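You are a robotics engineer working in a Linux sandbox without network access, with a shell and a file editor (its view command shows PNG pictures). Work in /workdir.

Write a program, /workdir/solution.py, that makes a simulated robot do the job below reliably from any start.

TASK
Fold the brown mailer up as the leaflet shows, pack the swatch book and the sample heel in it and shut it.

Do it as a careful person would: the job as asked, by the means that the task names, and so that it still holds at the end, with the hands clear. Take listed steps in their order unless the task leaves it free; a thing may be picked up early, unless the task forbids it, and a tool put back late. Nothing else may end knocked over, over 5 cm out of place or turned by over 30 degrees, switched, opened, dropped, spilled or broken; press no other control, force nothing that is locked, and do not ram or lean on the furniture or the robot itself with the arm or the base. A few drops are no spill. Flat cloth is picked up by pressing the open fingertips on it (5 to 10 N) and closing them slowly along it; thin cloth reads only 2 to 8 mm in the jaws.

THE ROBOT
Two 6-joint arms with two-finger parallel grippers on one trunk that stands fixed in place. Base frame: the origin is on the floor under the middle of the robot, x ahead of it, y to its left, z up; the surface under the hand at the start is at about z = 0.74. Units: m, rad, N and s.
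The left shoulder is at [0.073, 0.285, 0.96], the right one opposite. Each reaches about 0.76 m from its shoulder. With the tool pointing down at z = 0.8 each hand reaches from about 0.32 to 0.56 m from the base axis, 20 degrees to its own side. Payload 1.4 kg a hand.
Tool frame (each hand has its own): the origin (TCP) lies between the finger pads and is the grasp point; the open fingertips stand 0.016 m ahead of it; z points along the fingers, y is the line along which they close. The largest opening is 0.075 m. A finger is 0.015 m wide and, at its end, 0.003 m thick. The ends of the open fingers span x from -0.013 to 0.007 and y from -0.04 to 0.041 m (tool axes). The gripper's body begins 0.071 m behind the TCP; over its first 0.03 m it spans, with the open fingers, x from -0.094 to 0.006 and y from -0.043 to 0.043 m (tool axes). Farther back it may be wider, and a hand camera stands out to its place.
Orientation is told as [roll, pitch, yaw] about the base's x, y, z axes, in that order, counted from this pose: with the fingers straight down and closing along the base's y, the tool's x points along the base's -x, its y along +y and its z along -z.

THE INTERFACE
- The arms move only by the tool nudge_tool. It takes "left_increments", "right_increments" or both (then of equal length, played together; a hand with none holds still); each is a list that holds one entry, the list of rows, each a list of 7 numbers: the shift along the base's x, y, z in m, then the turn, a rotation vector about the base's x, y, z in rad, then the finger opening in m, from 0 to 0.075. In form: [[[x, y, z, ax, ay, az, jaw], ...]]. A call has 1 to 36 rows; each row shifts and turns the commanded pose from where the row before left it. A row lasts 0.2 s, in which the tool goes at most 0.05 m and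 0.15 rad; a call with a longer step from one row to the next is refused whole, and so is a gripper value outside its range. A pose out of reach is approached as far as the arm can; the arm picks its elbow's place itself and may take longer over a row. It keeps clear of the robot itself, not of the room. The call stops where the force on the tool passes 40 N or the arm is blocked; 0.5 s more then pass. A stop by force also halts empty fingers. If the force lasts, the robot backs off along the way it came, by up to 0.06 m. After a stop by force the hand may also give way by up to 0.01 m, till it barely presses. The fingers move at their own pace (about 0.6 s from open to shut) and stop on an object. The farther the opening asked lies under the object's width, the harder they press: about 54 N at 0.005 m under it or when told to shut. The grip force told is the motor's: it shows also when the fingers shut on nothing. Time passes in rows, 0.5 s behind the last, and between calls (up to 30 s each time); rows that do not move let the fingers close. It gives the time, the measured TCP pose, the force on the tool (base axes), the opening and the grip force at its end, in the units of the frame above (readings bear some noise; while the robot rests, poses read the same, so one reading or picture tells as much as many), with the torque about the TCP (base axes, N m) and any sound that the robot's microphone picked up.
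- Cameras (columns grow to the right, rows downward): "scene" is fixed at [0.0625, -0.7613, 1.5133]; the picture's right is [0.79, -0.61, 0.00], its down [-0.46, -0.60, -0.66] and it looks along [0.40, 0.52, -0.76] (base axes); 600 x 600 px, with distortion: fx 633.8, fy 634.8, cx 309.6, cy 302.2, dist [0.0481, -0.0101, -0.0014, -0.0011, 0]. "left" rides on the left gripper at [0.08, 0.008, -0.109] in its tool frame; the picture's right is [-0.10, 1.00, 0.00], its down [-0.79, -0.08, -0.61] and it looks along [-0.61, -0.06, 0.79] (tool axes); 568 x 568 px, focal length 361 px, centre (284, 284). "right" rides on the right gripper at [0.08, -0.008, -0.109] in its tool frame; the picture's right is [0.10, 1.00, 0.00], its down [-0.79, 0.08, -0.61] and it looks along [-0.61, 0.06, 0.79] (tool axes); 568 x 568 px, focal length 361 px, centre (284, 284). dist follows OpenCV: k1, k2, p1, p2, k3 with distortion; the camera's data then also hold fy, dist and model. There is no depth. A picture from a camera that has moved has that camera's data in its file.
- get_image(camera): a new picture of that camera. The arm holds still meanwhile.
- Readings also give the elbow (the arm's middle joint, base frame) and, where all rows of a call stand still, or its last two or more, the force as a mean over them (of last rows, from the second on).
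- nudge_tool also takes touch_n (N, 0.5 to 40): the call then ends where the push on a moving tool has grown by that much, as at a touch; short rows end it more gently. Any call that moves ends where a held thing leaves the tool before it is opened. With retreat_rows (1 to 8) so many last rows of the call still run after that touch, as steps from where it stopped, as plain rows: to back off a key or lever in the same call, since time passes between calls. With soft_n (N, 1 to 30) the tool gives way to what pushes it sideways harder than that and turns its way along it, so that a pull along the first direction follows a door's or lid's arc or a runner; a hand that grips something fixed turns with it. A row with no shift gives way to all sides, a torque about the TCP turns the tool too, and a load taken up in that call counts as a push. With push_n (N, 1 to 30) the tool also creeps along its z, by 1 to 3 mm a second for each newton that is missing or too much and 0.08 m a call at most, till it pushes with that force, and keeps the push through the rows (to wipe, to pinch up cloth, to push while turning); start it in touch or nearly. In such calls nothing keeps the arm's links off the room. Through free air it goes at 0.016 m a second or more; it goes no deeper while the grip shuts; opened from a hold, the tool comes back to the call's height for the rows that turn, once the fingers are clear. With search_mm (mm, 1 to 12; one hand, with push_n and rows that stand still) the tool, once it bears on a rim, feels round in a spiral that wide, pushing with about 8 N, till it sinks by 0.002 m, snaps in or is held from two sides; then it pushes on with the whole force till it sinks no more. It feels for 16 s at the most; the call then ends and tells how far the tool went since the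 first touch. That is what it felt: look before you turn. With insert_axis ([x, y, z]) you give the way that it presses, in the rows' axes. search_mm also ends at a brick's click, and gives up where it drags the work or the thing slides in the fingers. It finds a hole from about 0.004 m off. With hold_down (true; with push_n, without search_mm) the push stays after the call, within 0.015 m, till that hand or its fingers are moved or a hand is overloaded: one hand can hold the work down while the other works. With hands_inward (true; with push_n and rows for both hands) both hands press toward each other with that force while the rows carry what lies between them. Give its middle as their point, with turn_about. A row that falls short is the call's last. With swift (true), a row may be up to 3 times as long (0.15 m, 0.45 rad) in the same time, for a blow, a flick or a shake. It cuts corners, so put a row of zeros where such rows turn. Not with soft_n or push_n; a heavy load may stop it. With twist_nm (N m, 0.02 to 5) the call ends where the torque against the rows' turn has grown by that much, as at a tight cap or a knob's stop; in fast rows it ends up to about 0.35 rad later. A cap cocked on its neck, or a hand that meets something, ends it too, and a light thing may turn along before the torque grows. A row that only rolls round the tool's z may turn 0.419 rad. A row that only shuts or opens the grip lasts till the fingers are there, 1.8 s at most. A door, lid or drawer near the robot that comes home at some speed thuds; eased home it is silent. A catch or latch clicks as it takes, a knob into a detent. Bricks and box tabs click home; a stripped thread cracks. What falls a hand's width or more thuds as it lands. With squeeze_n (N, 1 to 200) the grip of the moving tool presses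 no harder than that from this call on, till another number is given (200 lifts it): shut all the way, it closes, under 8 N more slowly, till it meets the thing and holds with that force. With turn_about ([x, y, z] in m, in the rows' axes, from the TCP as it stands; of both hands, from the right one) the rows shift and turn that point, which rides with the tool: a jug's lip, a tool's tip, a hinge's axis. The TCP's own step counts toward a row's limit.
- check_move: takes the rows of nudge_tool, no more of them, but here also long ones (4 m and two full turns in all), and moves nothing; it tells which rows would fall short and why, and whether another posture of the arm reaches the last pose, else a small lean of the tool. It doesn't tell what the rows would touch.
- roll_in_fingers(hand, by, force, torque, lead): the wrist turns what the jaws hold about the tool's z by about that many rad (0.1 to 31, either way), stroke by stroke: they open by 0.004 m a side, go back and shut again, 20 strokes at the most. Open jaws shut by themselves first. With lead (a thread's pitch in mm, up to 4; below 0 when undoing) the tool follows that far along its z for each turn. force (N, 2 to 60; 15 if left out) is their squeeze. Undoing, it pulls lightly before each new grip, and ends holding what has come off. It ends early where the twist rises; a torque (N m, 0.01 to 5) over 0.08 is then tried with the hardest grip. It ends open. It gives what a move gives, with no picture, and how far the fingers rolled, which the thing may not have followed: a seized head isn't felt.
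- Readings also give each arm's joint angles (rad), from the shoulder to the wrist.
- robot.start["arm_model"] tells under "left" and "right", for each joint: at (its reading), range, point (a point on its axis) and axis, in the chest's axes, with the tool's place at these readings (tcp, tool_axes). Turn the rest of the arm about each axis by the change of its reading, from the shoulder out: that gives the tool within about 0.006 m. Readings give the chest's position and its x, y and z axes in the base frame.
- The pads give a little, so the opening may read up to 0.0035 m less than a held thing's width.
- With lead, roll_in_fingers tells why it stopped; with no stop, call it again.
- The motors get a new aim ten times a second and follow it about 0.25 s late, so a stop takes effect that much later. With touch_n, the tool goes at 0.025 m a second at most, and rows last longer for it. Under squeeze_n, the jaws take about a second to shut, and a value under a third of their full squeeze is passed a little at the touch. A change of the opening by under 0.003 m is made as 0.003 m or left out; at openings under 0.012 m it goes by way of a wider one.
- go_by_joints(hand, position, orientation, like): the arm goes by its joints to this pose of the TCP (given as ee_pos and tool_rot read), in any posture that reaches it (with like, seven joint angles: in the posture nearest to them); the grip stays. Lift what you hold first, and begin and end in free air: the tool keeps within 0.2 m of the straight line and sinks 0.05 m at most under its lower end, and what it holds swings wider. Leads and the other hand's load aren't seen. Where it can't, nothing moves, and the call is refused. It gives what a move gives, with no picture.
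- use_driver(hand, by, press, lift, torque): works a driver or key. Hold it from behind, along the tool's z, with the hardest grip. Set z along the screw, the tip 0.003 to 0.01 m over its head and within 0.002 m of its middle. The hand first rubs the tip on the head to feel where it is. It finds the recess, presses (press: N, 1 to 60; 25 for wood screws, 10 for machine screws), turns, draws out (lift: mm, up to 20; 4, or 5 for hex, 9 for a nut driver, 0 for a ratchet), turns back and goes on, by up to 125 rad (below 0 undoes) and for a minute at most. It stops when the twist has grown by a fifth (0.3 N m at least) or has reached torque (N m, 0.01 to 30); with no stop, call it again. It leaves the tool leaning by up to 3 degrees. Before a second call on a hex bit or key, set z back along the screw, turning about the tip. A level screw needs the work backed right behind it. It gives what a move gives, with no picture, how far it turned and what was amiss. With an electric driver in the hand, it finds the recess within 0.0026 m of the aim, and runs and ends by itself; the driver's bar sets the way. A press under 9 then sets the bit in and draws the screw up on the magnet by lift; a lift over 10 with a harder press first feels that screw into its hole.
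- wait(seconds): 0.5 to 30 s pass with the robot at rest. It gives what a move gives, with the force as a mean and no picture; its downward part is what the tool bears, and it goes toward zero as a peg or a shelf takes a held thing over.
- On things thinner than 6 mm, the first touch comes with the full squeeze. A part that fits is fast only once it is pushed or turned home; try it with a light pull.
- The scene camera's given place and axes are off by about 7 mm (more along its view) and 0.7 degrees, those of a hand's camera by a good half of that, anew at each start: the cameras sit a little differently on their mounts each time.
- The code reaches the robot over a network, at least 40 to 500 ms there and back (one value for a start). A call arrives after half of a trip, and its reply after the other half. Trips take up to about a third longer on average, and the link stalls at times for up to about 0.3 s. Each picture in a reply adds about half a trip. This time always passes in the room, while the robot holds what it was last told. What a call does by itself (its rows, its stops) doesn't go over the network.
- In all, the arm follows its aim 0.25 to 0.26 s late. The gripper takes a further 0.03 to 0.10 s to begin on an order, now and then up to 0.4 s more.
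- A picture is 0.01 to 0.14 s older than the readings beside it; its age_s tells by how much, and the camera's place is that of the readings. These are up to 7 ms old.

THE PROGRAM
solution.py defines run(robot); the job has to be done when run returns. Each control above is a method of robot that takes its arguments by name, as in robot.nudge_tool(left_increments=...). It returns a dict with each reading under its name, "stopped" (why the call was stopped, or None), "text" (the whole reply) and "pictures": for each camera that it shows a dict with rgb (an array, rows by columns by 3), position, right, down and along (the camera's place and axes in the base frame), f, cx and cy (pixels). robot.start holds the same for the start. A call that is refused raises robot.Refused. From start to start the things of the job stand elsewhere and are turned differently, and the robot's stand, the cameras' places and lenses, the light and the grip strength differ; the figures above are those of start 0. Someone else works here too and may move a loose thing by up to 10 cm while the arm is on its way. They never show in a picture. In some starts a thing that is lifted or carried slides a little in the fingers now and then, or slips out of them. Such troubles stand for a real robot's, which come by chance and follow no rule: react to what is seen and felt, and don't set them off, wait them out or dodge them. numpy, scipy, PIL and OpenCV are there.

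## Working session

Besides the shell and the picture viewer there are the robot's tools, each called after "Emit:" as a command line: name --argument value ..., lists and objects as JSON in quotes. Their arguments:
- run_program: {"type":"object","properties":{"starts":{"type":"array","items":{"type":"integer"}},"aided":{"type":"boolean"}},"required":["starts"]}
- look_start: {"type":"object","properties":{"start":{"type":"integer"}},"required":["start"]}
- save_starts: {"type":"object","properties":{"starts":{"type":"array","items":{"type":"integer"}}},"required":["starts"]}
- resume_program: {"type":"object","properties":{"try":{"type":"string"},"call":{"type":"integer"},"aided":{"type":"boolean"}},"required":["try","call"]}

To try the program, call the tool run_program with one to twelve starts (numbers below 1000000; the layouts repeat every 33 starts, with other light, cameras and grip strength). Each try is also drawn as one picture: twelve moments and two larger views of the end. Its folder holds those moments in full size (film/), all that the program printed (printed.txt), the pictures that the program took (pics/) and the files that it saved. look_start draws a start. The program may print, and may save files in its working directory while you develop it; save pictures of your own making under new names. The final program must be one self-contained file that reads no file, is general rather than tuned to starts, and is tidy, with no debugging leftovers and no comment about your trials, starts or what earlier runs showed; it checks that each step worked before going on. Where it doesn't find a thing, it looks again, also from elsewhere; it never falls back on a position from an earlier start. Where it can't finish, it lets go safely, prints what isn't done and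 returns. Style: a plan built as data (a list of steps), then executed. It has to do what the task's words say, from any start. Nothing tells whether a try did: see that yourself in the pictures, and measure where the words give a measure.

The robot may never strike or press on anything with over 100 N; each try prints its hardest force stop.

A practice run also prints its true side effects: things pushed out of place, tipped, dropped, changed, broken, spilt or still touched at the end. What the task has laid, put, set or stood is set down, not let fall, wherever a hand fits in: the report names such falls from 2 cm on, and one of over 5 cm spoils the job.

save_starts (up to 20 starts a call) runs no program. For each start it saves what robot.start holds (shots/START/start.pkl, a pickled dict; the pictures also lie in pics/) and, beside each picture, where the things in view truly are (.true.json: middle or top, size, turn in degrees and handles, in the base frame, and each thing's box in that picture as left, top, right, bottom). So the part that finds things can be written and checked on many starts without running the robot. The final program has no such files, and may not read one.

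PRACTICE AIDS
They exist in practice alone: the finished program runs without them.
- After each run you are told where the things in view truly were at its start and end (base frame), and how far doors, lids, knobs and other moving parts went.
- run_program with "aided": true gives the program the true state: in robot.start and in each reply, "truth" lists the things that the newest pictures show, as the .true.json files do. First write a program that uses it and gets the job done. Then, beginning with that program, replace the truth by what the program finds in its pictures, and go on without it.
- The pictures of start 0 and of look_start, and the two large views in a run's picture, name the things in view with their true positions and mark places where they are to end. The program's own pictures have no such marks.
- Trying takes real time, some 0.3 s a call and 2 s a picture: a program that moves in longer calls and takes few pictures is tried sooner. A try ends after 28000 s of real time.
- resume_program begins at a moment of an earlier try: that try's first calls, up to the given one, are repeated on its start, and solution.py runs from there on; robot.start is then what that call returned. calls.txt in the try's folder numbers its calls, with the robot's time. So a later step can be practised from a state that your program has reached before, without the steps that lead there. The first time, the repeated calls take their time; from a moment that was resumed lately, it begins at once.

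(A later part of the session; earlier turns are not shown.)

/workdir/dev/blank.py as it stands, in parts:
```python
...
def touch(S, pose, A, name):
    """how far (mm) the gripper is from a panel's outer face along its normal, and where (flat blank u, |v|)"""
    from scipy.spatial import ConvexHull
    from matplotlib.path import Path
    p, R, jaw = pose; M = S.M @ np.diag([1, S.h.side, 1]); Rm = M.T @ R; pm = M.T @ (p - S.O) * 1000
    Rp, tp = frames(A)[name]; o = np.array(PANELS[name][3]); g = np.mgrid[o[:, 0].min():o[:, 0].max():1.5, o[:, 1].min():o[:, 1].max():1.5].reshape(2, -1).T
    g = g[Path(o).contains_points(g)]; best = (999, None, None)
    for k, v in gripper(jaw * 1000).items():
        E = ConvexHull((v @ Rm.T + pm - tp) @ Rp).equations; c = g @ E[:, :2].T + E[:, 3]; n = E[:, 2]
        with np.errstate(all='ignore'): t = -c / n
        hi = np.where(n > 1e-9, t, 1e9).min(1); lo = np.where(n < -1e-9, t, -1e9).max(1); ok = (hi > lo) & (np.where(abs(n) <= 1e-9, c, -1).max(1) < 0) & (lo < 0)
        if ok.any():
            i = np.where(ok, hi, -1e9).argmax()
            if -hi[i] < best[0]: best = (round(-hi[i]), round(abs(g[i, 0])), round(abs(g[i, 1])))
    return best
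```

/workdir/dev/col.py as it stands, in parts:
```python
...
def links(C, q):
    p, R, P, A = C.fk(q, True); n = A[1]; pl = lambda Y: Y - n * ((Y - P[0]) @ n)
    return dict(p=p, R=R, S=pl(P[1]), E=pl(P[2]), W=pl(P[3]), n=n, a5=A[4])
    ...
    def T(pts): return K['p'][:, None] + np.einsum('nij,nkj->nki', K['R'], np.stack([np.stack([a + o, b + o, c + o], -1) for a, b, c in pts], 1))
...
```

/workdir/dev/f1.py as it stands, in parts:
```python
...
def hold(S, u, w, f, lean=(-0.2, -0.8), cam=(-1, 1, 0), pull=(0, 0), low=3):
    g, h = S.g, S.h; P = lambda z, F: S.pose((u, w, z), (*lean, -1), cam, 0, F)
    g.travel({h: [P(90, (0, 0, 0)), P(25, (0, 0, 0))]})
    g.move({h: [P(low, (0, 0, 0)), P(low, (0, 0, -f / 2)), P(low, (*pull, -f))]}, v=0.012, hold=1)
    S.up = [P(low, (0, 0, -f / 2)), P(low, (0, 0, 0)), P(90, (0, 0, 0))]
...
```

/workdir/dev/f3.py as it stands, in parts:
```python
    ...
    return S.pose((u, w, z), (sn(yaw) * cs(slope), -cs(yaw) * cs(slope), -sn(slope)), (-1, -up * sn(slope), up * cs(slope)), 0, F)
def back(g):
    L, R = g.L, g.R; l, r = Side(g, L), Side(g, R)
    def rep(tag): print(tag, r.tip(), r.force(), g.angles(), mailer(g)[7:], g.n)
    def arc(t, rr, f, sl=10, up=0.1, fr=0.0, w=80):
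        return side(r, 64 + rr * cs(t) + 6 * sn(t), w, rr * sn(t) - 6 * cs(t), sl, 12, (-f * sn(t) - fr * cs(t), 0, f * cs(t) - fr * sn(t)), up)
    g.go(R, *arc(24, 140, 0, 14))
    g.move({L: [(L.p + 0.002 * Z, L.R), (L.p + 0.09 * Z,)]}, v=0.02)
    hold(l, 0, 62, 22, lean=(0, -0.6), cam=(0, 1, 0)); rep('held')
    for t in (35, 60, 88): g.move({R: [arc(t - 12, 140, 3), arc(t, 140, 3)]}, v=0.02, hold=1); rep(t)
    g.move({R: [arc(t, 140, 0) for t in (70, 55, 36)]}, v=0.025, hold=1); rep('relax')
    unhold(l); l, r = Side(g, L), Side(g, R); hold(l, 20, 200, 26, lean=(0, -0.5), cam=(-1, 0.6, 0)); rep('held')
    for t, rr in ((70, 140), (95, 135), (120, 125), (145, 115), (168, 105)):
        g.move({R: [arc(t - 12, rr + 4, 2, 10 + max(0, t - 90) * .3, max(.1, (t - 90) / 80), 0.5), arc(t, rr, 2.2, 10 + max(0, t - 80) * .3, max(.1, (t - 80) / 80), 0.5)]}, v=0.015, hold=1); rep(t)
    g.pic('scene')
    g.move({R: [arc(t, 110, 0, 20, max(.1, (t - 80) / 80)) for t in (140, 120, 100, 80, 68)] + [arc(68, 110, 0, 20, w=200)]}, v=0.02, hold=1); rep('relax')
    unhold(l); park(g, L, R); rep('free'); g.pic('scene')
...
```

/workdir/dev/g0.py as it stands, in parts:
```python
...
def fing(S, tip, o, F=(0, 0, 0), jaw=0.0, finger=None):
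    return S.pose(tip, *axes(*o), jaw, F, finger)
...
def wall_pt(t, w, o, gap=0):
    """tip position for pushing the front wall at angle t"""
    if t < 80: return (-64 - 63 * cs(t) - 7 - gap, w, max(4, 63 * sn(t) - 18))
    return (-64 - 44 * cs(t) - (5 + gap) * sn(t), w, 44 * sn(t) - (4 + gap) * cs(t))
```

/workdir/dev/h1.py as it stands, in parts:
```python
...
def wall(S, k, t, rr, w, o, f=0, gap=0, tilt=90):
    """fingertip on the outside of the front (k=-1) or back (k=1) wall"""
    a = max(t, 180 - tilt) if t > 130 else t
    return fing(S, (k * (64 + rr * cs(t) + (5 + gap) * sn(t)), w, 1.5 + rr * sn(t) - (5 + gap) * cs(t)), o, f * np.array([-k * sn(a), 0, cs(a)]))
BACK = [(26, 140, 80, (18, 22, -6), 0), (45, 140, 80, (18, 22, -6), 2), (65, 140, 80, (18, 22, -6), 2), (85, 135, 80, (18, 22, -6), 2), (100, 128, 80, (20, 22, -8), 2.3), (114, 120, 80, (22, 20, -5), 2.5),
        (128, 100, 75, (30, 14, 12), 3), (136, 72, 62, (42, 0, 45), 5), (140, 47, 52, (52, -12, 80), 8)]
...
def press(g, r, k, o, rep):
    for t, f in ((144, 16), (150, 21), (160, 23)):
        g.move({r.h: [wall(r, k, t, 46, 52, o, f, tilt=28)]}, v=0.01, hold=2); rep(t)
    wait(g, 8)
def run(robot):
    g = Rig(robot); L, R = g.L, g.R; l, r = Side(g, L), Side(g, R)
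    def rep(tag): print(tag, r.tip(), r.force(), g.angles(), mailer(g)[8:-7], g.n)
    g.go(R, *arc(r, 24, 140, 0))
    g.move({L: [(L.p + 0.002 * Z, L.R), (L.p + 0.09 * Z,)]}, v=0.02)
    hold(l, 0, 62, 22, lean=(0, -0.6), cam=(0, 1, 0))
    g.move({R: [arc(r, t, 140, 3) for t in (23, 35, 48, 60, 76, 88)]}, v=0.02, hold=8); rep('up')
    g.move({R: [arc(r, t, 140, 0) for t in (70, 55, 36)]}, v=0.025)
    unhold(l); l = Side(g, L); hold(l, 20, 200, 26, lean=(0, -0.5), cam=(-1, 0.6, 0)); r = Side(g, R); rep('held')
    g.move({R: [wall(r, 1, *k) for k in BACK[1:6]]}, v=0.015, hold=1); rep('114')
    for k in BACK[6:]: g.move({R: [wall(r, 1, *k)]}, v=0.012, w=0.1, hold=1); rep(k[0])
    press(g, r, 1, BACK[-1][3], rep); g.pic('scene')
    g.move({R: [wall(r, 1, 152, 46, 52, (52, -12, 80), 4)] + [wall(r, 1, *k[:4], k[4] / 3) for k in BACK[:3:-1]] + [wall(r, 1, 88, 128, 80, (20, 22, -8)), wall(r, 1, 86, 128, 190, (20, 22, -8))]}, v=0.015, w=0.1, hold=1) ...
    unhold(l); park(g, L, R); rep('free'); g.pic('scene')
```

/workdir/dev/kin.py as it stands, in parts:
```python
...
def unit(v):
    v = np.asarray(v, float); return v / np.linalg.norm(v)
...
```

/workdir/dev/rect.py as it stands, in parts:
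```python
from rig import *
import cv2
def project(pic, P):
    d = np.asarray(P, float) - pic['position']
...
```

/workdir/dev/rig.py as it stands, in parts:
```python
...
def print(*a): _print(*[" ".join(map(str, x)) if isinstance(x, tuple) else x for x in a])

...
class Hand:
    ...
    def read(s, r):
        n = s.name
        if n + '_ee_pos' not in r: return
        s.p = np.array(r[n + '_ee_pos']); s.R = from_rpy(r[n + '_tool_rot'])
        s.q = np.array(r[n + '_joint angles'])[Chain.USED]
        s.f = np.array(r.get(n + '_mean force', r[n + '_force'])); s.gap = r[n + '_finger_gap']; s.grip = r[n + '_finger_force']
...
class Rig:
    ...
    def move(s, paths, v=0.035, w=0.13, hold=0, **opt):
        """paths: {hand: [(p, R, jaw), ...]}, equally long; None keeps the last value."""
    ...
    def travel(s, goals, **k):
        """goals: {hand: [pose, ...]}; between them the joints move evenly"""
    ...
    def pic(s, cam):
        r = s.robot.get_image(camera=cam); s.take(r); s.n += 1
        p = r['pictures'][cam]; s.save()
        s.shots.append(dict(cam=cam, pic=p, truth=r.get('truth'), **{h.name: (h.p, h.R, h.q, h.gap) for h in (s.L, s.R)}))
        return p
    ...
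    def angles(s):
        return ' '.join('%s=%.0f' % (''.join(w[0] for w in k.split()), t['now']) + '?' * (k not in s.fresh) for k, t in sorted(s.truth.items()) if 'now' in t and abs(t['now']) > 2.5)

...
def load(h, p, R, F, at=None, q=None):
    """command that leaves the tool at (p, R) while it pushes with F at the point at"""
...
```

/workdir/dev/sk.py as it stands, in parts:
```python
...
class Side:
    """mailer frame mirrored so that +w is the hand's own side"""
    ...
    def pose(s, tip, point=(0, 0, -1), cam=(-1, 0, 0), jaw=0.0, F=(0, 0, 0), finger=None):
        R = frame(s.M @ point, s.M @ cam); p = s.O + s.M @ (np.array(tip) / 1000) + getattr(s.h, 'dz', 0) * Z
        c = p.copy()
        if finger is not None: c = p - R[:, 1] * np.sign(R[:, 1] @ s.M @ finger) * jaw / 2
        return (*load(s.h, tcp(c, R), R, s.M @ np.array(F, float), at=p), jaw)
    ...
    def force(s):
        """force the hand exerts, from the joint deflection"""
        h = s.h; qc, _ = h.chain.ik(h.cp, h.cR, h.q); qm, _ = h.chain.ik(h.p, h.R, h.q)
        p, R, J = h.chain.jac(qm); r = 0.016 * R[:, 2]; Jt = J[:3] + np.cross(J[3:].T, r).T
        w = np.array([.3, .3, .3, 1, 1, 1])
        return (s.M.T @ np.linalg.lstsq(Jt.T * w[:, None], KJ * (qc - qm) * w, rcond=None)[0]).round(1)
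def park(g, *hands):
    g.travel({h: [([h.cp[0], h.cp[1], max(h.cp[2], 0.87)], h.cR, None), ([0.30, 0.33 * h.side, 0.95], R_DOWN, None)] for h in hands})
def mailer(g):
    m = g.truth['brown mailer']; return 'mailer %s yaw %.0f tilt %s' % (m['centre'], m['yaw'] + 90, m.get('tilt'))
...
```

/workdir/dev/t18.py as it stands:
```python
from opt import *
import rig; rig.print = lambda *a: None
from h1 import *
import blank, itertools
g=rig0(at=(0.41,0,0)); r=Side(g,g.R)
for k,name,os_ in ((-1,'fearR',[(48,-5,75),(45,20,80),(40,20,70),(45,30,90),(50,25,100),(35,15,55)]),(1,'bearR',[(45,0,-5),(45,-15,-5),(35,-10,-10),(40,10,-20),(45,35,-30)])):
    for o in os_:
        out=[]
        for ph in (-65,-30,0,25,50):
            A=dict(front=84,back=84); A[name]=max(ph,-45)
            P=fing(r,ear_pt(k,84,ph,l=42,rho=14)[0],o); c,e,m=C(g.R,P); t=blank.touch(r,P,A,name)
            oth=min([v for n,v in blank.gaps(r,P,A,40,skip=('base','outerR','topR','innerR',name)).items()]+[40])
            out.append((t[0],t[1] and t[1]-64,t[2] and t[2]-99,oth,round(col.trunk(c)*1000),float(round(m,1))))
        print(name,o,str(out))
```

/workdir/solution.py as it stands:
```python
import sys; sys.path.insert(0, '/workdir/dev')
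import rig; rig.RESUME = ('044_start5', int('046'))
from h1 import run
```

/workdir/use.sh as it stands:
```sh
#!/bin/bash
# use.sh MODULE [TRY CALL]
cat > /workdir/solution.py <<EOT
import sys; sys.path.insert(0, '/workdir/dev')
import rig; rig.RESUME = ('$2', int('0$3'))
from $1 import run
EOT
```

View /workdir/start0/pics/000_scene.png

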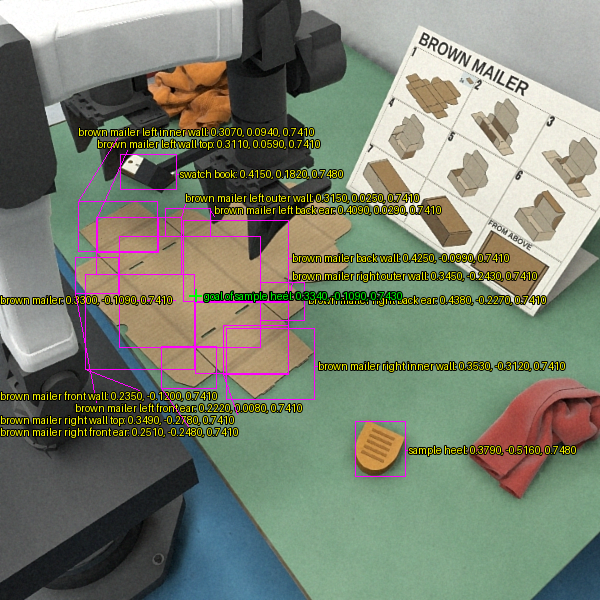

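View /workdir/runs/056_start5/pics/097_scene.png

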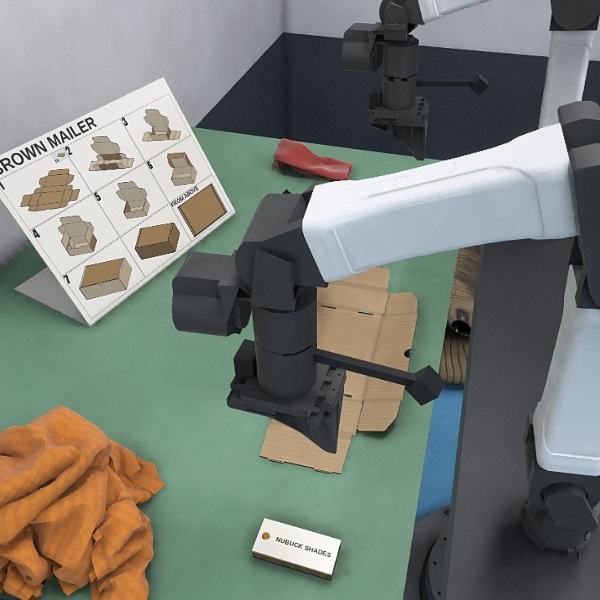

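```bash
cd /workdir && tail -40 runs/056_start5/printed.txt; tail -5 runs/056_start5/calls.txt | cut -c1-200; python3 - <<'E'
import json
d=json.load(open('shots/5/pics/000_scene.true.json'))
for t in d['things']: print(t)
print({k:v for k,v in d.items() if k!='things'})
E
```

```text
up [ 80.   85.5 129.9] [-4.3 -0.8  2. ] bw=80 fw=18 l=3 rlw=26 0.376, -0.007, 0.742] yaw 2 51
held [194.9  79.9  80. ] [-0.5 -0.8 -0.4] bw=41 fw=18 rlw=17 0.373, -0.005, 0.742] yaw 1 55
114 [ 15.   82.3 111.3] [-0.5 -2.9 -1.7] bw=114 fw=18? l=5 rlw=17 0.373, -0.005, 0.742] yaw 1 56
128 [-2.8 74.7 81.6] [-0.6 -0.9 -2.3] bw=130 fw=18? l=5 rlw=16 0.373, -0.005, 0.742] yaw 1 57
136 [ 7.9 62.7 53.9] [-2.6 -0.1 -3.8] bw=138 fw=18 lbe=-4 l=5 rbe=-4 rlw=16 0.373, -0.005, 0.742] yaw 1 58
140 [11.3 55.2 39.7] [-2.7 -1.6 -9.9] bw=142 fw=18 lbe=-12 rbe=-12 rlw=16 0.373, -0.005, 0.741] yaw 1 59
144 [ 4.6 56.8 32.2] [ -5.5  -1.  -16.3] bw=147 fw=18 lbe=-23 rbe=-23 rlw=16 0.373, -0.005, 0.741] yaw 1 60
150 [ 1.  56.1 27.5] [ -8.3  -0.6 -20.1] bw=151 fw=18 lbe=-35 rbe=-35 rlw=16 0.373, -0.005, 0.741] yaw 1 61
160 [-1.5 56.5 21.8] [ -6.6  -0.9 -23.8] bw=156 fw=18 lbe=-53 rbe=-53 rlw=16 0.373, -0.005, 0.741] yaw 1 62
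rel [ 77.9 188.5 127.9] [-0.2  0.9  0.5] bw=101? fw=18? lbe=-45 rbe=-45 rlw=16 0.373, -0.005, 0.742] yaw 1 66
free [-79.3 323.3 186.7] [0.2 0.1 1. ] bw=101? fw=18? lbe=-45 rbe=-45 rlw=16 0.373, -0.005, 0.741] yaw 1 68
65 157.8 s nudge_tool
66 160.2 s nudge_tool
67 162.8 s nudge_tool
68 166.9 s nudge_tool
69 167.1 s get_image
{'name': 'brown mailer', 'centre': [0.395, -0.087, 0.741], 'size': [0.206, 0.128, 0.003], 'yaw': -88.0, 'tilt': 0, 'foot_top_z': [0.74, 0.743], 'box': [283, 280, 379, 362]}
{'name': 'swatch book', 'centre': [0.324, 0.266, 0.748], 'size': [0.1, 0.044, 0.017], 'yaw': 124.0, 'tilt': 0, 'foot_top_z': [0.74, 0.757], 'box': [296, 454, 352, 534]}
{'name': 'brown mailer inside', 'top': [0.399, -0.087, 0.743], 'size': [0.162, 0.101], 'yaw': -88.0}
{'name': 'sample heel', 'centre': [0.369, -0.461, 0.748], 'size': [0.064, 0.056, 0.017], 'yaw': 30.0, 'tilt': 0, 'foot_top_z': [0.74, 0.757], 'box': [368, 194, 401, 215]}
{'name': 'brown mailer left front ear', 'centre': [0.297, 0.039, 0.741], 'handles': [[0.3, 0.062, 0.741]], 'moves': 'turns', 'axis': [1.0, 0.03, 0.0], 'pivot': [0.296, 0.01, 0.741], 'now': -0.0, 'shut_open': [90.0, 0.0], 'box': [355, 360, 396, 394]}
{'name': 'brown mailer left wall top', 'centre': [0.39, 0.083, 0.741], 'moves': 'turns', 'axis': [1.0, 0.03, 0.0], 'pivot': [0.39, 0.079, 0.741], 'now': 0.0, 'shut_open': [90.0, 0.0], 'box': [274, 376, 350, 393]}
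{'name': 'brown mailer left outer wall', 'centre': [0.391, 0.048, 0.741], 'moves': 'turns', 'axis': [1.0, 0.03, 0.0], 'pivot': [0.392, 0.016, 0.741], 'now': 0.0, 'shut_open': [90.0, 0.0], 'box': [272, 348, 359, 391]}
{'name': 'brown mailer left inner wall', 'centre': [0.389, 0.117, 0.741], 'handles': [[0.388, 0.14, 0.741]], 'moves': 'turns', 'axis': [1.0, 0.03, 0.0], 'pivot': [0.39, 0.086, 0.741], 'now': 0.0, 'shut_open': [90.0, 0.0], 'box': [264, 379, 350, 425]}
{'name': 'brown mailer right front ear', 'centre': [0.305, -0.218, 0.741], 'handles': [[0.31, -0.241, 0.741]], 'moves': 'turns', 'axis': [-1.0, -0.03, 0.0], 'pivot': [0.302, -0.19, 0.741], 'now': -0.0, 'shut_open': [90.0, 0.0], 'box': [381, 266, 412, 289]}
{'name': 'brown mailer left back ear', 'centre': [0.485, 0.045, 0.741], 'handles': [[0.481, 0.068, 0.741]], 'moves': 'turns', 'axis': [1.0, 0.03, 0.0], 'pivot': [0.488, 0.016, 0.741], 'now': 0.0, 'shut_open': [90.0, 0.0], 'box': [244, 341, 282, 372]}
{'name': 'brown mailer right outer wall', 'centre': [0.4, -0.222, 0.741], 'moves': 'turns', 'axis': [-1.0, -0.03, 0.0], 'pivot': [0.399, -0.19, 0.741], 'now': 0.0, 'shut_open': [90.0, 0.0], 'box': [357, 261, 385, 283]}
{'name': 'brown mailer right wall top', 'centre': [0.401, -0.257, 0.741], 'moves': 'turns', 'axis': [-1.0, -0.03, 0.0], 'pivot': [0.401, -0.253, 0.741], 'now': 0.0, 'shut_open': [90.0, 0.0], 'box': [369, 260, 383, 263]}
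{'name': 'brown mailer right inner wall', 'centre': [0.402, -0.291, 0.741], 'handles': [[0.402, -0.314, 0.741]], 'moves': 'turns', 'axis': [-1.0, -0.03, 0.0], 'pivot': [0.401, -0.26, 0.741], 'now': 0.0, 'shut_open': [90.0, 0.0], 'box': [370, 241, 385, 261]}
{'name': 'brown mailer front wall', 'centre': [0.3, -0.09, 0.741], 'moves': 'turns', 'axis': [-0.03, 1.0, 0.0], 'pivot': [0.331, -0.089, 0.741], 'now': 0.0, 'shut_open': [90.0, 0.0], 'box': [359, 284, 412, 368]}
{'name': 'brown mailer right back ear', 'centre': [0.494, -0.212, 0.741], 'handles': [[0.49, -0.236, 0.741]], 'moves': 'turns', 'axis': [-1.0, -0.03, 0.0], 'pivot': [0.495, -0.184, 0.741], 'now': 0.0, 'shut_open': [90.0, 0.0], 'box': [293, 252, 317, 261]}
{'name': 'brown mailer back wall', 'centre': [0.491, -0.084, 0.741], 'moves': 'turns', 'axis': [0.03, -1.0, 0.0], 'pivot': [0.459, -0.085, 0.741], 'now': -0.0, 'shut_open': [90.0, 0.0], 'box': [248, 270, 309, 347]}
{'time_s': 0.0}
```

```bash
cd /workdir && python3 - <<'E'
import re
s=open('dev/blank.py').read()
s=s.replace("    from matplotlib.path import Path\n","    import cv2\n").replace("g = g[Path(o).contains_points(g)]","g = g[[cv2.pointPolygonTest(o.astype(np.float32), tuple(map(float, x)), False) >= 0 for x in g]]")
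open('dev/blank.py','w').write(s)
E
cat > dev/h2.py <<'E'
from h1 import *
def shove(g, to):
    H = (g.L, g.R); S = {h: Side(g, h) for h in H}; T = {h: Side(g, h, to, 0) for h in H}
    P = lambda s, u, z: s.pose((u, 110, z), (-0.15, -0.4, -1), (0, 1, 0))
    g.travel({h: [P(S[h], -140, 90)] for h in H}); g.move({h: [P(S[h], -140, 9)] for h in H})
    g.move({h: [P(T[h], -133, 9)] for h in H}, v=0.012, hold=1)
    g.move({h: [P(T[h], -145, 12), P(T[h], -145, 90)] for h in H}); park(g, *H)
def front2(g, r, rep):
    R = r.h; o = (48, -8, 70)
    def P(t, f, gap=0): return fing(r, wall_pt(t, 48, o, gap), o, (f, 0, 0.3 * f * cs(t)) if t < 80 else (f * sn(t), 0, f * cs(t)))
    g.travel({R: [fing(r, (-135, 130, 90), (48, -15, 70))]}); g.move({R: [fing(r, (-142, 70, 30), (48, -15, 70)), P(18, 0, 12)]}, hold=1); rep('at')
    for t, f in ((18, 2), (40, 4), (60, 5), (90, 6), (120, 6), (140, 8)):
        g.move({R: [P(t, f)]}, v=0.012, hold=1); rep(t)
    press(g, r, -1, o, rep)
    g.move({R: [wall(r, -1, 152, 46, 52, o, 4), P(135, 1), P(115, 0), P(95, 0), P(88, 0, 8), fing(r, (-95, 70, 100), o)]}, v=0.015, hold=1); rep('rel')
def run(robot):
    g = Rig(robot); L, R = g.L, g.R; g.pic('left'); shove(g, (0.41, 0)); g.pic('left'); print(mailer(g), g.n)
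    l = Side(g, L); hold(l, 14, 40, 22, lean=(0.15, -0.6), cam=(0, 1, 0)); r = Side(g, R)
    def rep(tag): print(tag, r.tip(), r.force(), g.angles(), mailer(g)[8:-7], g.n)
    front2(g, r, rep); g.pic('scene'); g.pic('right'); rep('end')
E
cd dev && python3 fake.py h2 5 0.373 -0.005 1 2>&1 | cut -c1-150; python3 t18.py
```

```text
   !! call 3 clear 0.034 trunk 0.002 {}
mailer [0.373, -0.005, 0.741] yaw 1 tilt 0 7
   !! call 10 clear 0.087 trunk 0.001 {}
at [-142.9   48.     4. ] [0. 0. 0.]  0.373, -0.005, 0.741] yaw 1 11
18 [-114.8   42.6    8.7] [-0.  0.  0.]  0.373, -0.005, 0.741] yaw 1 12
   !! call 13 clear 0.000 trunk 0.012 {}
40 [-87.5  39.   32.4] [-0.  0.  0.]  0.373, -0.005, 0.741] yaw 1 13
   !! call 14 clear 0.000 trunk 0.019 {}
60 [-63.5  39.   48.6] [-0.  0.  0.]  0.373, -0.005, 0.741] yaw 1 14
90 [-22.9  41.5  56.7] [-0.  0.  0.]  0.373, -0.005, 0.741] yaw 1 15
120 [-10.5  49.9  41.7] [-0.  0.  0.]  0.373, -0.005, 0.741] yaw 1 16
140 [-2.7 57.3 23.3] [-0.  0.  0.]  0.373, -0.005, 0.741] yaw 1 17
144 [ 6.5 78.2  6.7] [-0.  0.  0.]  0.373, -0.005, 0.741] yaw 1 18
150 [20.8 87.3  0. ] [ 0.8 -1.1 -2.9]  0.373, -0.005, 0.741] yaw 1 19
160 [ 2.5 96.1  0. ] [  3.8  -6.  -17.4]  0.373, -0.005, 0.741] yaw 1 20
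rel [-95.  70. 100.] [-0.  0.  0.]  0.373, -0.005, 0.741] yaw 1 22
end [-95.  70. 100.] [-0.  0.  0.]  0.373, -0.005, 0.741] yaw 1 24
fearR 48 -5 75 [(-31, 54, 41, 20, 25, 0.7), (-13, 46, 58, 25, 39, 0.7), (-11, 31, 58, 27, 58, 0.8), (-13, 46, 57, 29, 75, 0.8), (-5, 42, 58, 30, 90, 0.8)]
fearR 45 20 80 [(-16, 46, 58, 15, 13, 0.4), (-10, 26, 58, 17, 17, 0.4), (-12, 48, 55, 19, 33, 0.5), (-5, 44, 58, 21, 50, 0.6), (0, 16, 45, 22, 65, 0.6)]
fearR 40 20 70 [(-18, 46, 58, 2, 14, 0.3), (-10, 26, 58, 4, 18, 0.4), (-12, 42, 58, 6, 35, 0.5), (-3, 36, 58, 8, 52, 0.6), (0, 16, 45, 9, 67, 0.6)]
fearR 45 30 90 [(-8, 46, 58, 17, 8, 0.3), (-13, 46, 58, 18, 11, 0.3), (-7, 48, 52, 21, 22, 0.4), (-2, 46, 55, 22, 38, 0.5), (0, 18, 45, 24, 53, 0.5)]
fearR 50 25 100 [(-12, 46, 58, 29, 10, 0.4), (-14, 46, 58, 30, 12, 0.4), (-7, 50, 47, 32, 25, 0.5), (-4, 49, 51, 34, 41, 0.5), (0, 20, 45, 28, 57, 0.6)]
fearR 35 15 55 [(-18, 38, 52, -6, 18, 0.4), (-15, 46, 58, -4, 28, 0.5), (-11, 31, 58, -2, 43, 0.5), (-2, 26, 58, 0, 54, 0.6), (1, 16, 45, 2, 64, 0.7)]
bearR 45 0 -5 [(-16, 32, 58, 27, 136, 0.8), (-17, 46, 58, 24, 122, 0.8), (-6, 46, 58, 28, 102, 0.8), (-4, 16, 43, 27, 84, 0.8), (-3, 16, 46, 19, 69, 0.8)]
bearR 45 -15 -5 [(-6, 46, 58, 34, 156, 0.1), (-11, 46, 58, 28, 151, 0.2), (-4, 18, 43, 26, 131, 0.4), (-3, 16, 45, 21, 113, 0.5), (-1, 17, 47, 10, 98, 0.6)]
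bearR 35 -10 -10 [(-9, 23, 58, 13, 157, 0.2), (-12, 20, 58, 15, 143, 0.3), (-3, 14, 43, 17, 123, 0.4), (-3, 17, 45, 19, 105, 0.5), (-1, 17, 46, 20, 90, 0.6)]
bearR 40 10 -20 [(-21, 29, 49, 12, 136, 0.7), (-17, 35, 57, 13, 122, 0.7), (-9, 22, 58, 15, 102, 0.7), (-4, 14, 45, 17, 84, 0.7), (-3, 17, 45, 19, 69, 0.7)]
bearR 45 35 -30 [(-23, 28, 43, 13, 162, 0.6), (-10, 24, 55, 15, 148, 0.7), (-15, 38, 58, 17, 128, 0.7), (-11, 24, 58, 19, 110, 0.7), (-4, 16, 46, 20, 95, 0.7)]
```

```bash
cd /workdir
python3 - <<'E'
s=open('/workdir/dev/h1.py').read()
s=s.replace("for t, f in ((144, 16), (150, 21), (160, 23)):","for t, f in ((144, 15), (149, 19.5)):")
s=s.replace("def run(robot):\n    g = Rig(robot); L, R","def back(g):\n    L, R").replace("press(g, r, 1, BACK[-1][3], rep); g.pic('scene')","press(g, r, 1, BACK[-1][3], rep); rep('dwelt')").replace("rep('free'); g.pic('scene')","g.pic('left'); rep('free')")
open('/workdir/dev/h1.py','w').write(s)
s=open('/workdir/dev/h2.py').read()
s=s.replace("L, R = g.L, g.R; g.pic('left'); shove","L, R = g.L, g.R; back(g); shove").replace("press(g, r, -1, o, rep)","press(g, r, -1, o, rep); rep('dwelt')")
open('/workdir/dev/h2.py','w').write(s)
E
./use.sh h2 044_start5 46
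```

```text
(no output)
```

Emit:
resume_program --try "044_start5" --call 46 --aided true

```text
start 5: the program ran to its end; ended at 215 s after 43 calls; force stops 1, the hardest at 86 N; side effects: mailer left side is still touched; picture: runs/057_start5/film.png
truly, at the start (base frame, m): brown mailer middle [0.395, -0.087, 0.741], turned -88.0 degrees; swatch book middle [0.324, 0.266, 0.748], turned 124.0 degrees; brown mailer inside top [0.399, -0.087, 0.743], turned -88.0 degrees; sample heel middle [0.369, -0.461, 0.748], turned 30.0 degrees; brown mailer left front ear middle [0.297, 0.039, 0.741], turned to -0.0 degrees (shut 90.0, open 0.0); brown mailer left wall top middle [0.39, 0.083, 0.741], turned to 0.0 degrees (shut 90.0, open 0.0); brown mailer left outer wall middle [0.391, 0.048, 0.741], turned to 0.0 degrees (shut 90.0, open 0.0); brown mailer left inner wall middle [0.389, 0.117, 0.741], turned to 0.0 degrees (shut 90.0, open 0.0); brown mailer right front ear middle [0.305, -0.218, 0.741], turned to -0.0 degrees (shut 90.0, open 0.0); brown mailer left back ear middle [0.485, 0.045, 0.741], turned to 0.0 degrees (shut 90.0, open 0.0); brown mailer right outer wall middle [0.4, -0.222, 0.741], turned to 0.0 degrees (shut 90.0, open 0.0); brown mailer right wall top middle [0.401, -0.257, 0.741], turned to 0.0 degrees (shut 90.0, open 0.0); brown mailer right inner wall middle [0.402, -0.291, 0.741], turned to 0.0 degrees (shut 90.0, open 0.0); brown mailer front wall middle [0.3, -0.09, 0.741], turned to 0.0 degrees (shut 90.0, open 0.0); brown mailer right back ear middle [0.494, -0.212, 0.741], turned to 0.0 degrees (shut 90.0, open 0.0); brown mailer back wall middle [0.491, -0.084, 0.741], turned to -0.0 degrees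 (shut 90.0, open 0.0)
truly, at the end (base frame, m): brown mailer middle [0.422, -0.093, 0.741], turned -101.0 degrees; swatch book middle [0.335, 0.349, 0.748], turned 179.0 degrees; brown mailer inside top [0.426, -0.094, 0.743], turned -101.0 degrees; brown mailer left outer wall middle [0.449, 0.04, 0.741], turned to -0.0 degrees (shut 90.0, open 0.0); brown mailer left wall top middle [0.456, 0.074, 0.742], turned to 0.3 degrees (shut 90.0, open 0.0); brown mailer left front ear middle [0.357, 0.051, 0.752], turned to -0.8 degrees (shut 90.0, open 0.0); brown mailer left inner wall middle [0.462, 0.107, 0.742], turned to 0.2 degrees (shut 90.0, open 0.0); brown mailer left back ear middle [0.525, 0.01, 0.774], turned to -42.4 degrees (shut 90.0, open 0.0); brown mailer right front ear middle [0.307, -0.201, 0.752], turned to -1.0 degrees (shut 90.0, open 0.0); brown mailer front wall middle [0.331, -0.075, 0.753], turned to 21.9 degrees (shut 90.0, open 0.0); brown mailer left lid wing middle [0.494, 0.011, 0.867], turned to -1.4 degrees (shut 90.0, open 0.0); brown mailer back wall middle [0.482, -0.105, 0.773], turned to 96.2 degrees (shut 90.0, open 0.0); brown mailer right outer wall middle [0.396, -0.225, 0.742], turned to 0.0 degrees (shut 90.0, open 0.0); brown mailer right lid wing middle [0.442, -0.214, 0.867], turned to 15.8 degrees (shut 90.0, open 0.0); brown mailer lid middle [0.471, -0.102, 0.866], turned to 1.2 degrees (shut 90.0, open 0.0); brown mailer right wall top middle [0.389, -0.259, 0.742], turned to -0.0 degrees (shut 90.0, open 0.0)
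truly, parts that move: brown mailer left front ear turns from 90 (shut) to 0 (open) degrees: -0 at the start, -0.8 to 1.3 on the way, -0.8 at the end; brown mailer left wall top turns from 90 (shut) to 0 (open) degrees: 0 at the start, -0.2 to 0.3 on the way, 0.3 at the end; brown mailer left outer wall turns from 90 (shut) to 0 (open) degrees: 0 at the start, 0 to 3.1 on the way, -0 at the end; brown mailer left inner wall turns from 90 (shut) to 0 (open) degrees: 0 at the start, 0 to 0.2 on the way, 0.2 at the end; brown mailer right front ear turns from 90 (shut) to 0 (open) degrees: -0 at the start, -1 to -0 on the way, -1 at the end; brown mailer left back ear turns from 90 (shut) to 0 (open) degrees: 0 at the start, -76.9 to 1.3 on the way, -42.4 at the end; brown mailer right outer wall turns from 90 (shut) to 0 (open) degrees: 0 at the start, 0 to 0 on the way, 0 at the end; brown mailer right wall top turns from 90 (shut) to 0 (open) degrees: 0 at the start, 0 to 0 on the way, -0 at the end
bw=150 fw=18 lbe=-33 rbe=-33 rlw=16 0.372, -0.005, 0.741] yaw 1 61
dwelt [-3.5 56.7 18.1] [ -7.3   1.4 -14.3] bw=162 fw=18 lbe=-77 rbe=-77 rlw=16 0.372, -0.005, 0.741] yaw 1 62
rel [ 77.2 187.9 127.2] [-0.6  1.3  0.7] bw=100 fw=18? lbe=-43 rbe=-43 rlw=16 0.372, -0.005, 0.742] yaw 1 64
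free [-77.6 322.8 184.7] [0.1 0.2 2.6] bw=100? fw=18 lbe=-43 rbe=-43 rlw=16 0.372, -0.005, 0.742] yaw 1 67
   !! call 69 clear 0.034 trunk 0.002 {}
mailer [0.404, -0.003, 0.741] yaw 0 tilt 0 73
   !! call 76 clear 0.105 trunk -0.001 {}
   !! call 77 clear 0.028 trunk -0.000 {}
   stopped: stopped in row 5 (right hand): the force on the tool passed its limit at 86 N (the readings are from after the stop); the commanded pose is now the measured one
at [-141.6   50.9    7.9] [0. 0. 0.] bw=99 fw=18 lbe=-42 rbe=-42 rlw=16 0.392, -0.093, 0.741] yaw -21 77
   note: 78 stops so far 1, the hardest at 86 N
18 [-138.5   52.1    6.3] [ 2.4 -6.2 -9.2] bw=99 fw=17 lbe=-42 rbe=-42 rlw=16 0.392, -0.093, 0.742] yaw -21 78
   note: 79 stops so far 1, the hardest at 86 N
40 [-101.4   40.7   26.7] [1.2 1.3 2.5] bw=97 fw=22 lbe=-42 rbe=-42 rlw=16 0.416, -0.093, 0.741] yaw -13 79
   note: 80 stops so far 1, the hardest at 86 N
60 [-71.7  35.1  45.5] [-0.1  2.8  3.6] bw=97 fw=22 lbe=-42 rbe=-42 rlw=16 0.423, -0.093, 0.742] yaw -11 80
   note: 81 stops so far 1, the hardest at 86 N
90 [-28.8  37.   54.9] [-0.2  1.2  1.6] bw=97 fw=22 lbe=-42 rbe=-42 rlw=16 0.423, -0.093, 0.741] yaw -11 81
   note: 82 stops so far 1, the hardest at 86 N
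120 [-14.1  46.8  40.8] [-0.3  1.1  1.5] bw=97 fw=22 lbe=-42 rbe=-42 rlw=16 0.423, -0.093, 0.741] yaw -11 82
   note: 83 stops so far 1, the hardest at 86 N
140 [-5.7 56.3 25.4] [ 0.2 -0.5 -1. ] bw=96 fw=22 lbe=-42 rbe=-42 rlw=16 0.423, -0.093, 0.741] yaw -11 83
   note: 84 stops so far 1, the hardest at 86 N
144 [ 1.4 75.  12.9] [ 0.2  0.  -1. ] bw=96 fw=22 lbe=-42 rbe=-42 rlw=16 0.423, -0.093, 0.741] yaw -11 84
   note: 85 stops so far 1, the hardest at 86 N
149 [10.3 83.6  4.7] [ 0.9 -0.4 -2.2] bw=96 fw=22 lbe=-42 rbe=-42 rlw=16 0.423, -0.093, 0.741] yaw -11 85
dwelt [10.3 83.6  4.7] [ 0.9 -0.4 -2.2] bw=96 fw=22 lbe=-42 rbe=-42 rlw=16 0.423, -0.093, 0.741] yaw -11 86
   !! call 87 clear 0.013 trunk -0.001 {}
   note: 87 stops so far 1, the hardest at 86 N
rel [-97.6  69.8  96.2] [0.2 3.1 4.6] bw=96 fw=22 lbe=-42 rbe=-42? rlw=16 0.422, -0.093, 0.741] yaw -11 87
end [-97.6  69.8  96.2] [0.2 3.1 4.6] bw=96 fw=22 lbe=-42 rbe=-42? rlw=16 0.422, -0.093, 0.741] yaw -11 89
```

View /workdir/runs/057_start5/film.png

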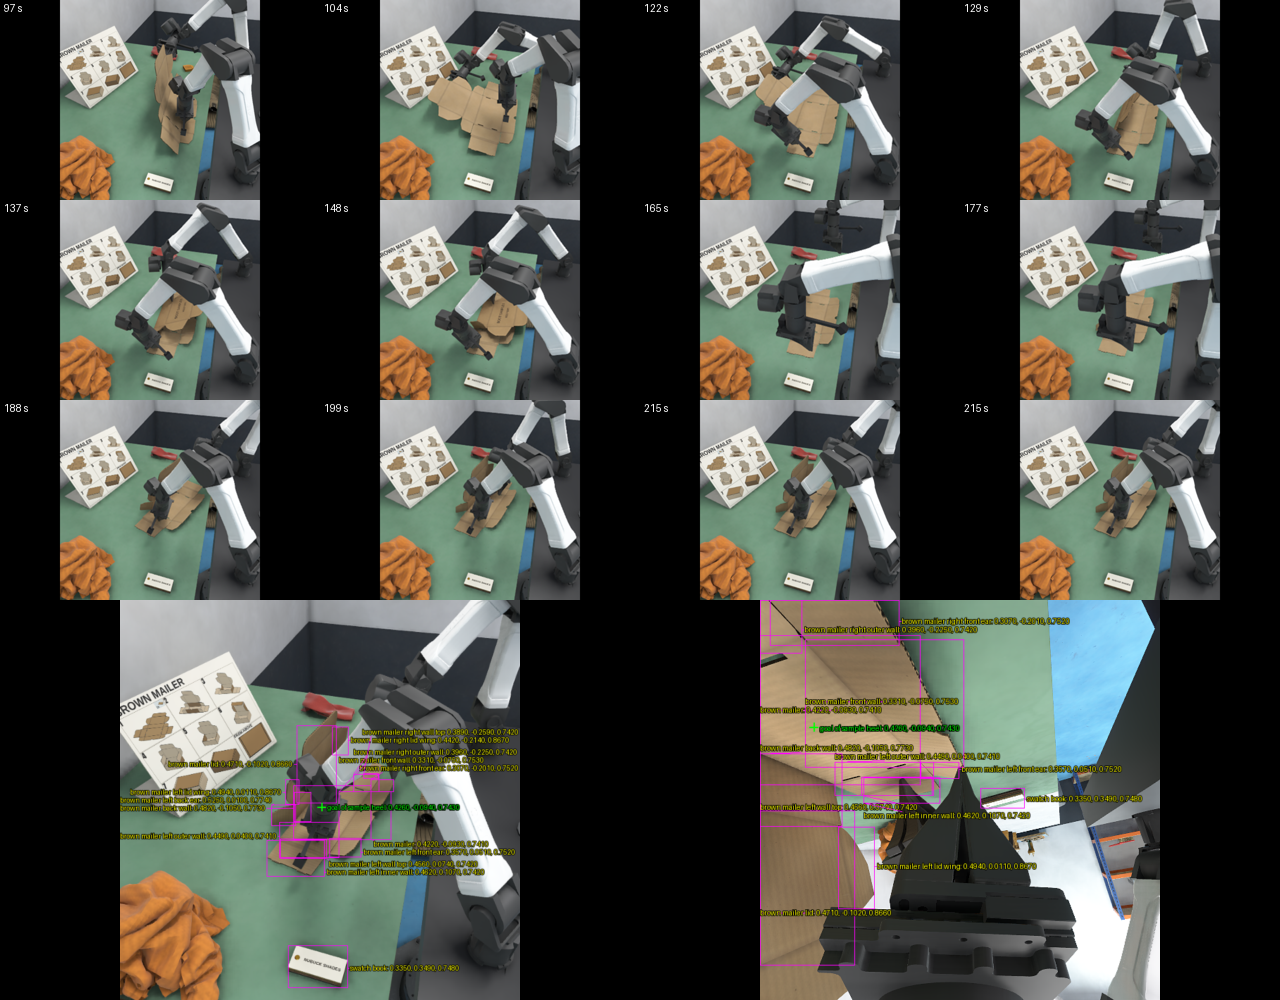

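```bash
cd /workdir && head -24 runs/057_start5/printed.txt | cut -c1-170; sed -n 68,82p runs/057_start5/calls.txt; ls runs/057_start5/film runs/057_start5/pics
```

```text
up [ 79.9  85.6 129.9] [-4.1 -1.   2.1] bw=79 fw=18 l=3 rlw=26 0.376, -0.007, 0.742] yaw 2 51
held [196.   78.7  80.1] [-0.6 -0.4 -0.3] bw=41 fw=18 rlw=17 0.372, -0.005, 0.742] yaw 1 55
114 [ 15.4  81.9 111.2] [-0.8 -2.4 -1.6] bw=114 fw=18? l=5 rlw=17 0.372, -0.005, 0.742] yaw 1 56
128 [-3.5 74.3 82. ] [-0.5 -0.8 -2.4] bw=131 fw=18? l=5 rlw=16 0.372, -0.005, 0.742] yaw 1 57
136 [ 8.6 61.7 54.2] [-2.6  0.1 -3.7] bw=137 fw=18 lbe=-3 l=5 rbe=-3 rlw=16 0.372, -0.005, 0.742] yaw 1 58
140 [11.8 55.2 39.6] [-2.7 -1.6 -9.8] bw=142 fw=18 lbe=-12 rbe=-12 rlw=16 0.372, -0.005, 0.741] yaw 1 59
144 [ 5.6 56.6 33. ] [ -4.9  -1.2 -15.7] bw=147 fw=18 lbe=-22 rbe=-22 rlw=16 0.372, -0.005, 0.741] yaw 1 60
149 [ 1.9 56.1 28.2] [ -7.4  -0.7 -18.9] bw=150 fw=18 lbe=-33 rbe=-33 rlw=16 0.372, -0.005, 0.741] yaw 1 61
dwelt [-3.5 56.7 18.1] [ -7.3   1.4 -14.3] bw=162 fw=18 lbe=-77 rbe=-77 rlw=16 0.372, -0.005, 0.741] yaw 1 62
rel [ 77.2 187.9 127.2] [-0.6  1.3  0.7] bw=100 fw=18? lbe=-43 rbe=-43 rlw=16 0.372, -0.005, 0.742] yaw 1 64
free [-77.6 322.8 184.7] [0.1 0.2 2.6] bw=100? fw=18 lbe=-43 rbe=-43 rlw=16 0.372, -0.005, 0.742] yaw 1 67
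   !! call 69 clear 0.034 trunk 0.002 {}
mailer [0.404, -0.003, 0.741] yaw 0 tilt 0 73
   !! call 76 clear 0.105 trunk -0.001 {}
   !! call 77 clear 0.028 trunk -0.000 {}
   stopped: stopped in row 5 (right hand): the force on the tool passed its limit at 86 N (the readings are from after the stop); the commanded pose is now the measured o
at [-141.6   50.9    7.9] [0. 0. 0.] bw=99 fw=18 lbe=-42 rbe=-42 rlw=16 0.392, -0.093, 0.741] yaw -21 77
   note: 78 stops so far 1, the hardest at 86 N
18 [-138.5   52.1    6.3] [ 2.4 -6.2 -9.2] bw=99 fw=17 lbe=-42 rbe=-42 rlw=16 0.392, -0.093, 0.742] yaw -21 78
   note: 79 stops so far 1, the hardest at 86 N
40 [-101.4   40.7   26.7] [1.2 1.3 2.5] bw=97 fw=22 lbe=-42 rbe=-42 rlw=16 0.416, -0.093, 0.741] yaw -13 79
   note: 80 stops so far 1, the hardest at 86 N
60 [-71.7  35.1  45.5] [-0.1  2.8  3.6] bw=97 fw=22 lbe=-42 rbe=-42 rlw=16 0.423, -0.093, 0.742] yaw -11 80
   note: 81 stops so far 1, the hardest at 86 N
68 168.7 s nudge_tool
69 170.0 s nudge_tool
70 171.6 s nudge_tool
71 173.2 s nudge_tool
72 176.9 s nudge_tool
73 177.0 s get_image
74 181.4 s nudge_tool
75 184.9 s nudge_tool
76 188.5 s nudge_tool
77 190.3 s nudge_tool
78 191.7 s nudge_tool
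79 193.2 s nudge_tool
80 194.7 s nudge_tool
81 196.4 s nudge_tool
82 197.6 s nudge_tool
runs/057_start5/film:
00_97s.png
01_104s.png
02_122s.png
03_129s.png
04_137s.png
05_148s.png
06_165s.png
07_177s.png
08_188s.png
09_199s.png
10_215s.png
11_215s.png

runs/057_start5/pics:
095_left.json
095_left.png
102_left.json
102_left.png
120_scene.json
120_scene.png
121_right.json
121_right.png
```

```bash
cd /workdir
cat > dev/t19.py <<'E'
from rig import *
import cv2, sys
def proj(c, P):
    R = np.array([c['right'], c['down'], c['along']]); X = (np.array(P) - c['position']) @ R.T
    K = np.array([[c['f'], 0, c['cx']], [0, c.get('fy', c['f']), c['cy']], [0, 0, 1]])
    return cv2.projectPoints(X, np.zeros(3), np.zeros(3), K, np.array(c.get('dist', [0] * 5), float))[0][:, 0]
def cyl(c, a, r, l0, l1):
    x = unit(np.cross(a, [.3, .5, .8])); y = np.cross(a, x)
    return [c + a * l + r * (x * np.cos(t) + y * np.sin(t)) for l in (l0, l1) for t in np.linspace(0, 6.28, 16)]
def hulls(ch, q):
    K = col.links(ch, q); p, R, W, E, n, a5 = [K[k] for k in ('p', 'R', 'W', 'E', 'n', 'a5')]; c5 = p + R @ (-.044, 0, -.1663)
    a5 = a5 * np.sign(a5 @ np.cross(n, W - c5)) * np.sign(n[1])
    return [cyl(c5, R[:, 2], .031, -.03, .066), cyl(c5, a5, .031, .035, .098), cyl(W, n, .031, -.035, .035), cyl(W, unit(E - W), .03, 0, .25), cyl(p + R @ (.085, 0, -.118), R[:, 0], .017, -.015, .015)]
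out = []
for n in map(int, sys.argv[1:]):
    st = pickle.load(open(f'/workdir/shots/{n}/start.pkl', 'rb')); c = st['pictures']['scene']; im = cv2.resize(np.array(c['rgb'])[..., ::-1], None, fx=1, fy=1).copy()
    for s in ('left', 'right'):
        h = Hand(s, st, st['arm_model'][s])
        for H in hulls(h.chain, h.q): cv2.polylines(im, [cv2.convexHull(proj(c, H).astype(np.int32))], True, (0, 255, 255), 1)
    out.append(im)
cv2.imwrite('/workdir/pics/m.png', np.vstack([np.hstack(out[:2]), np.hstack(out[2:])]))
E
cd dev && python3 t19.py 0 5 11 17
```

```text
(no output)
```

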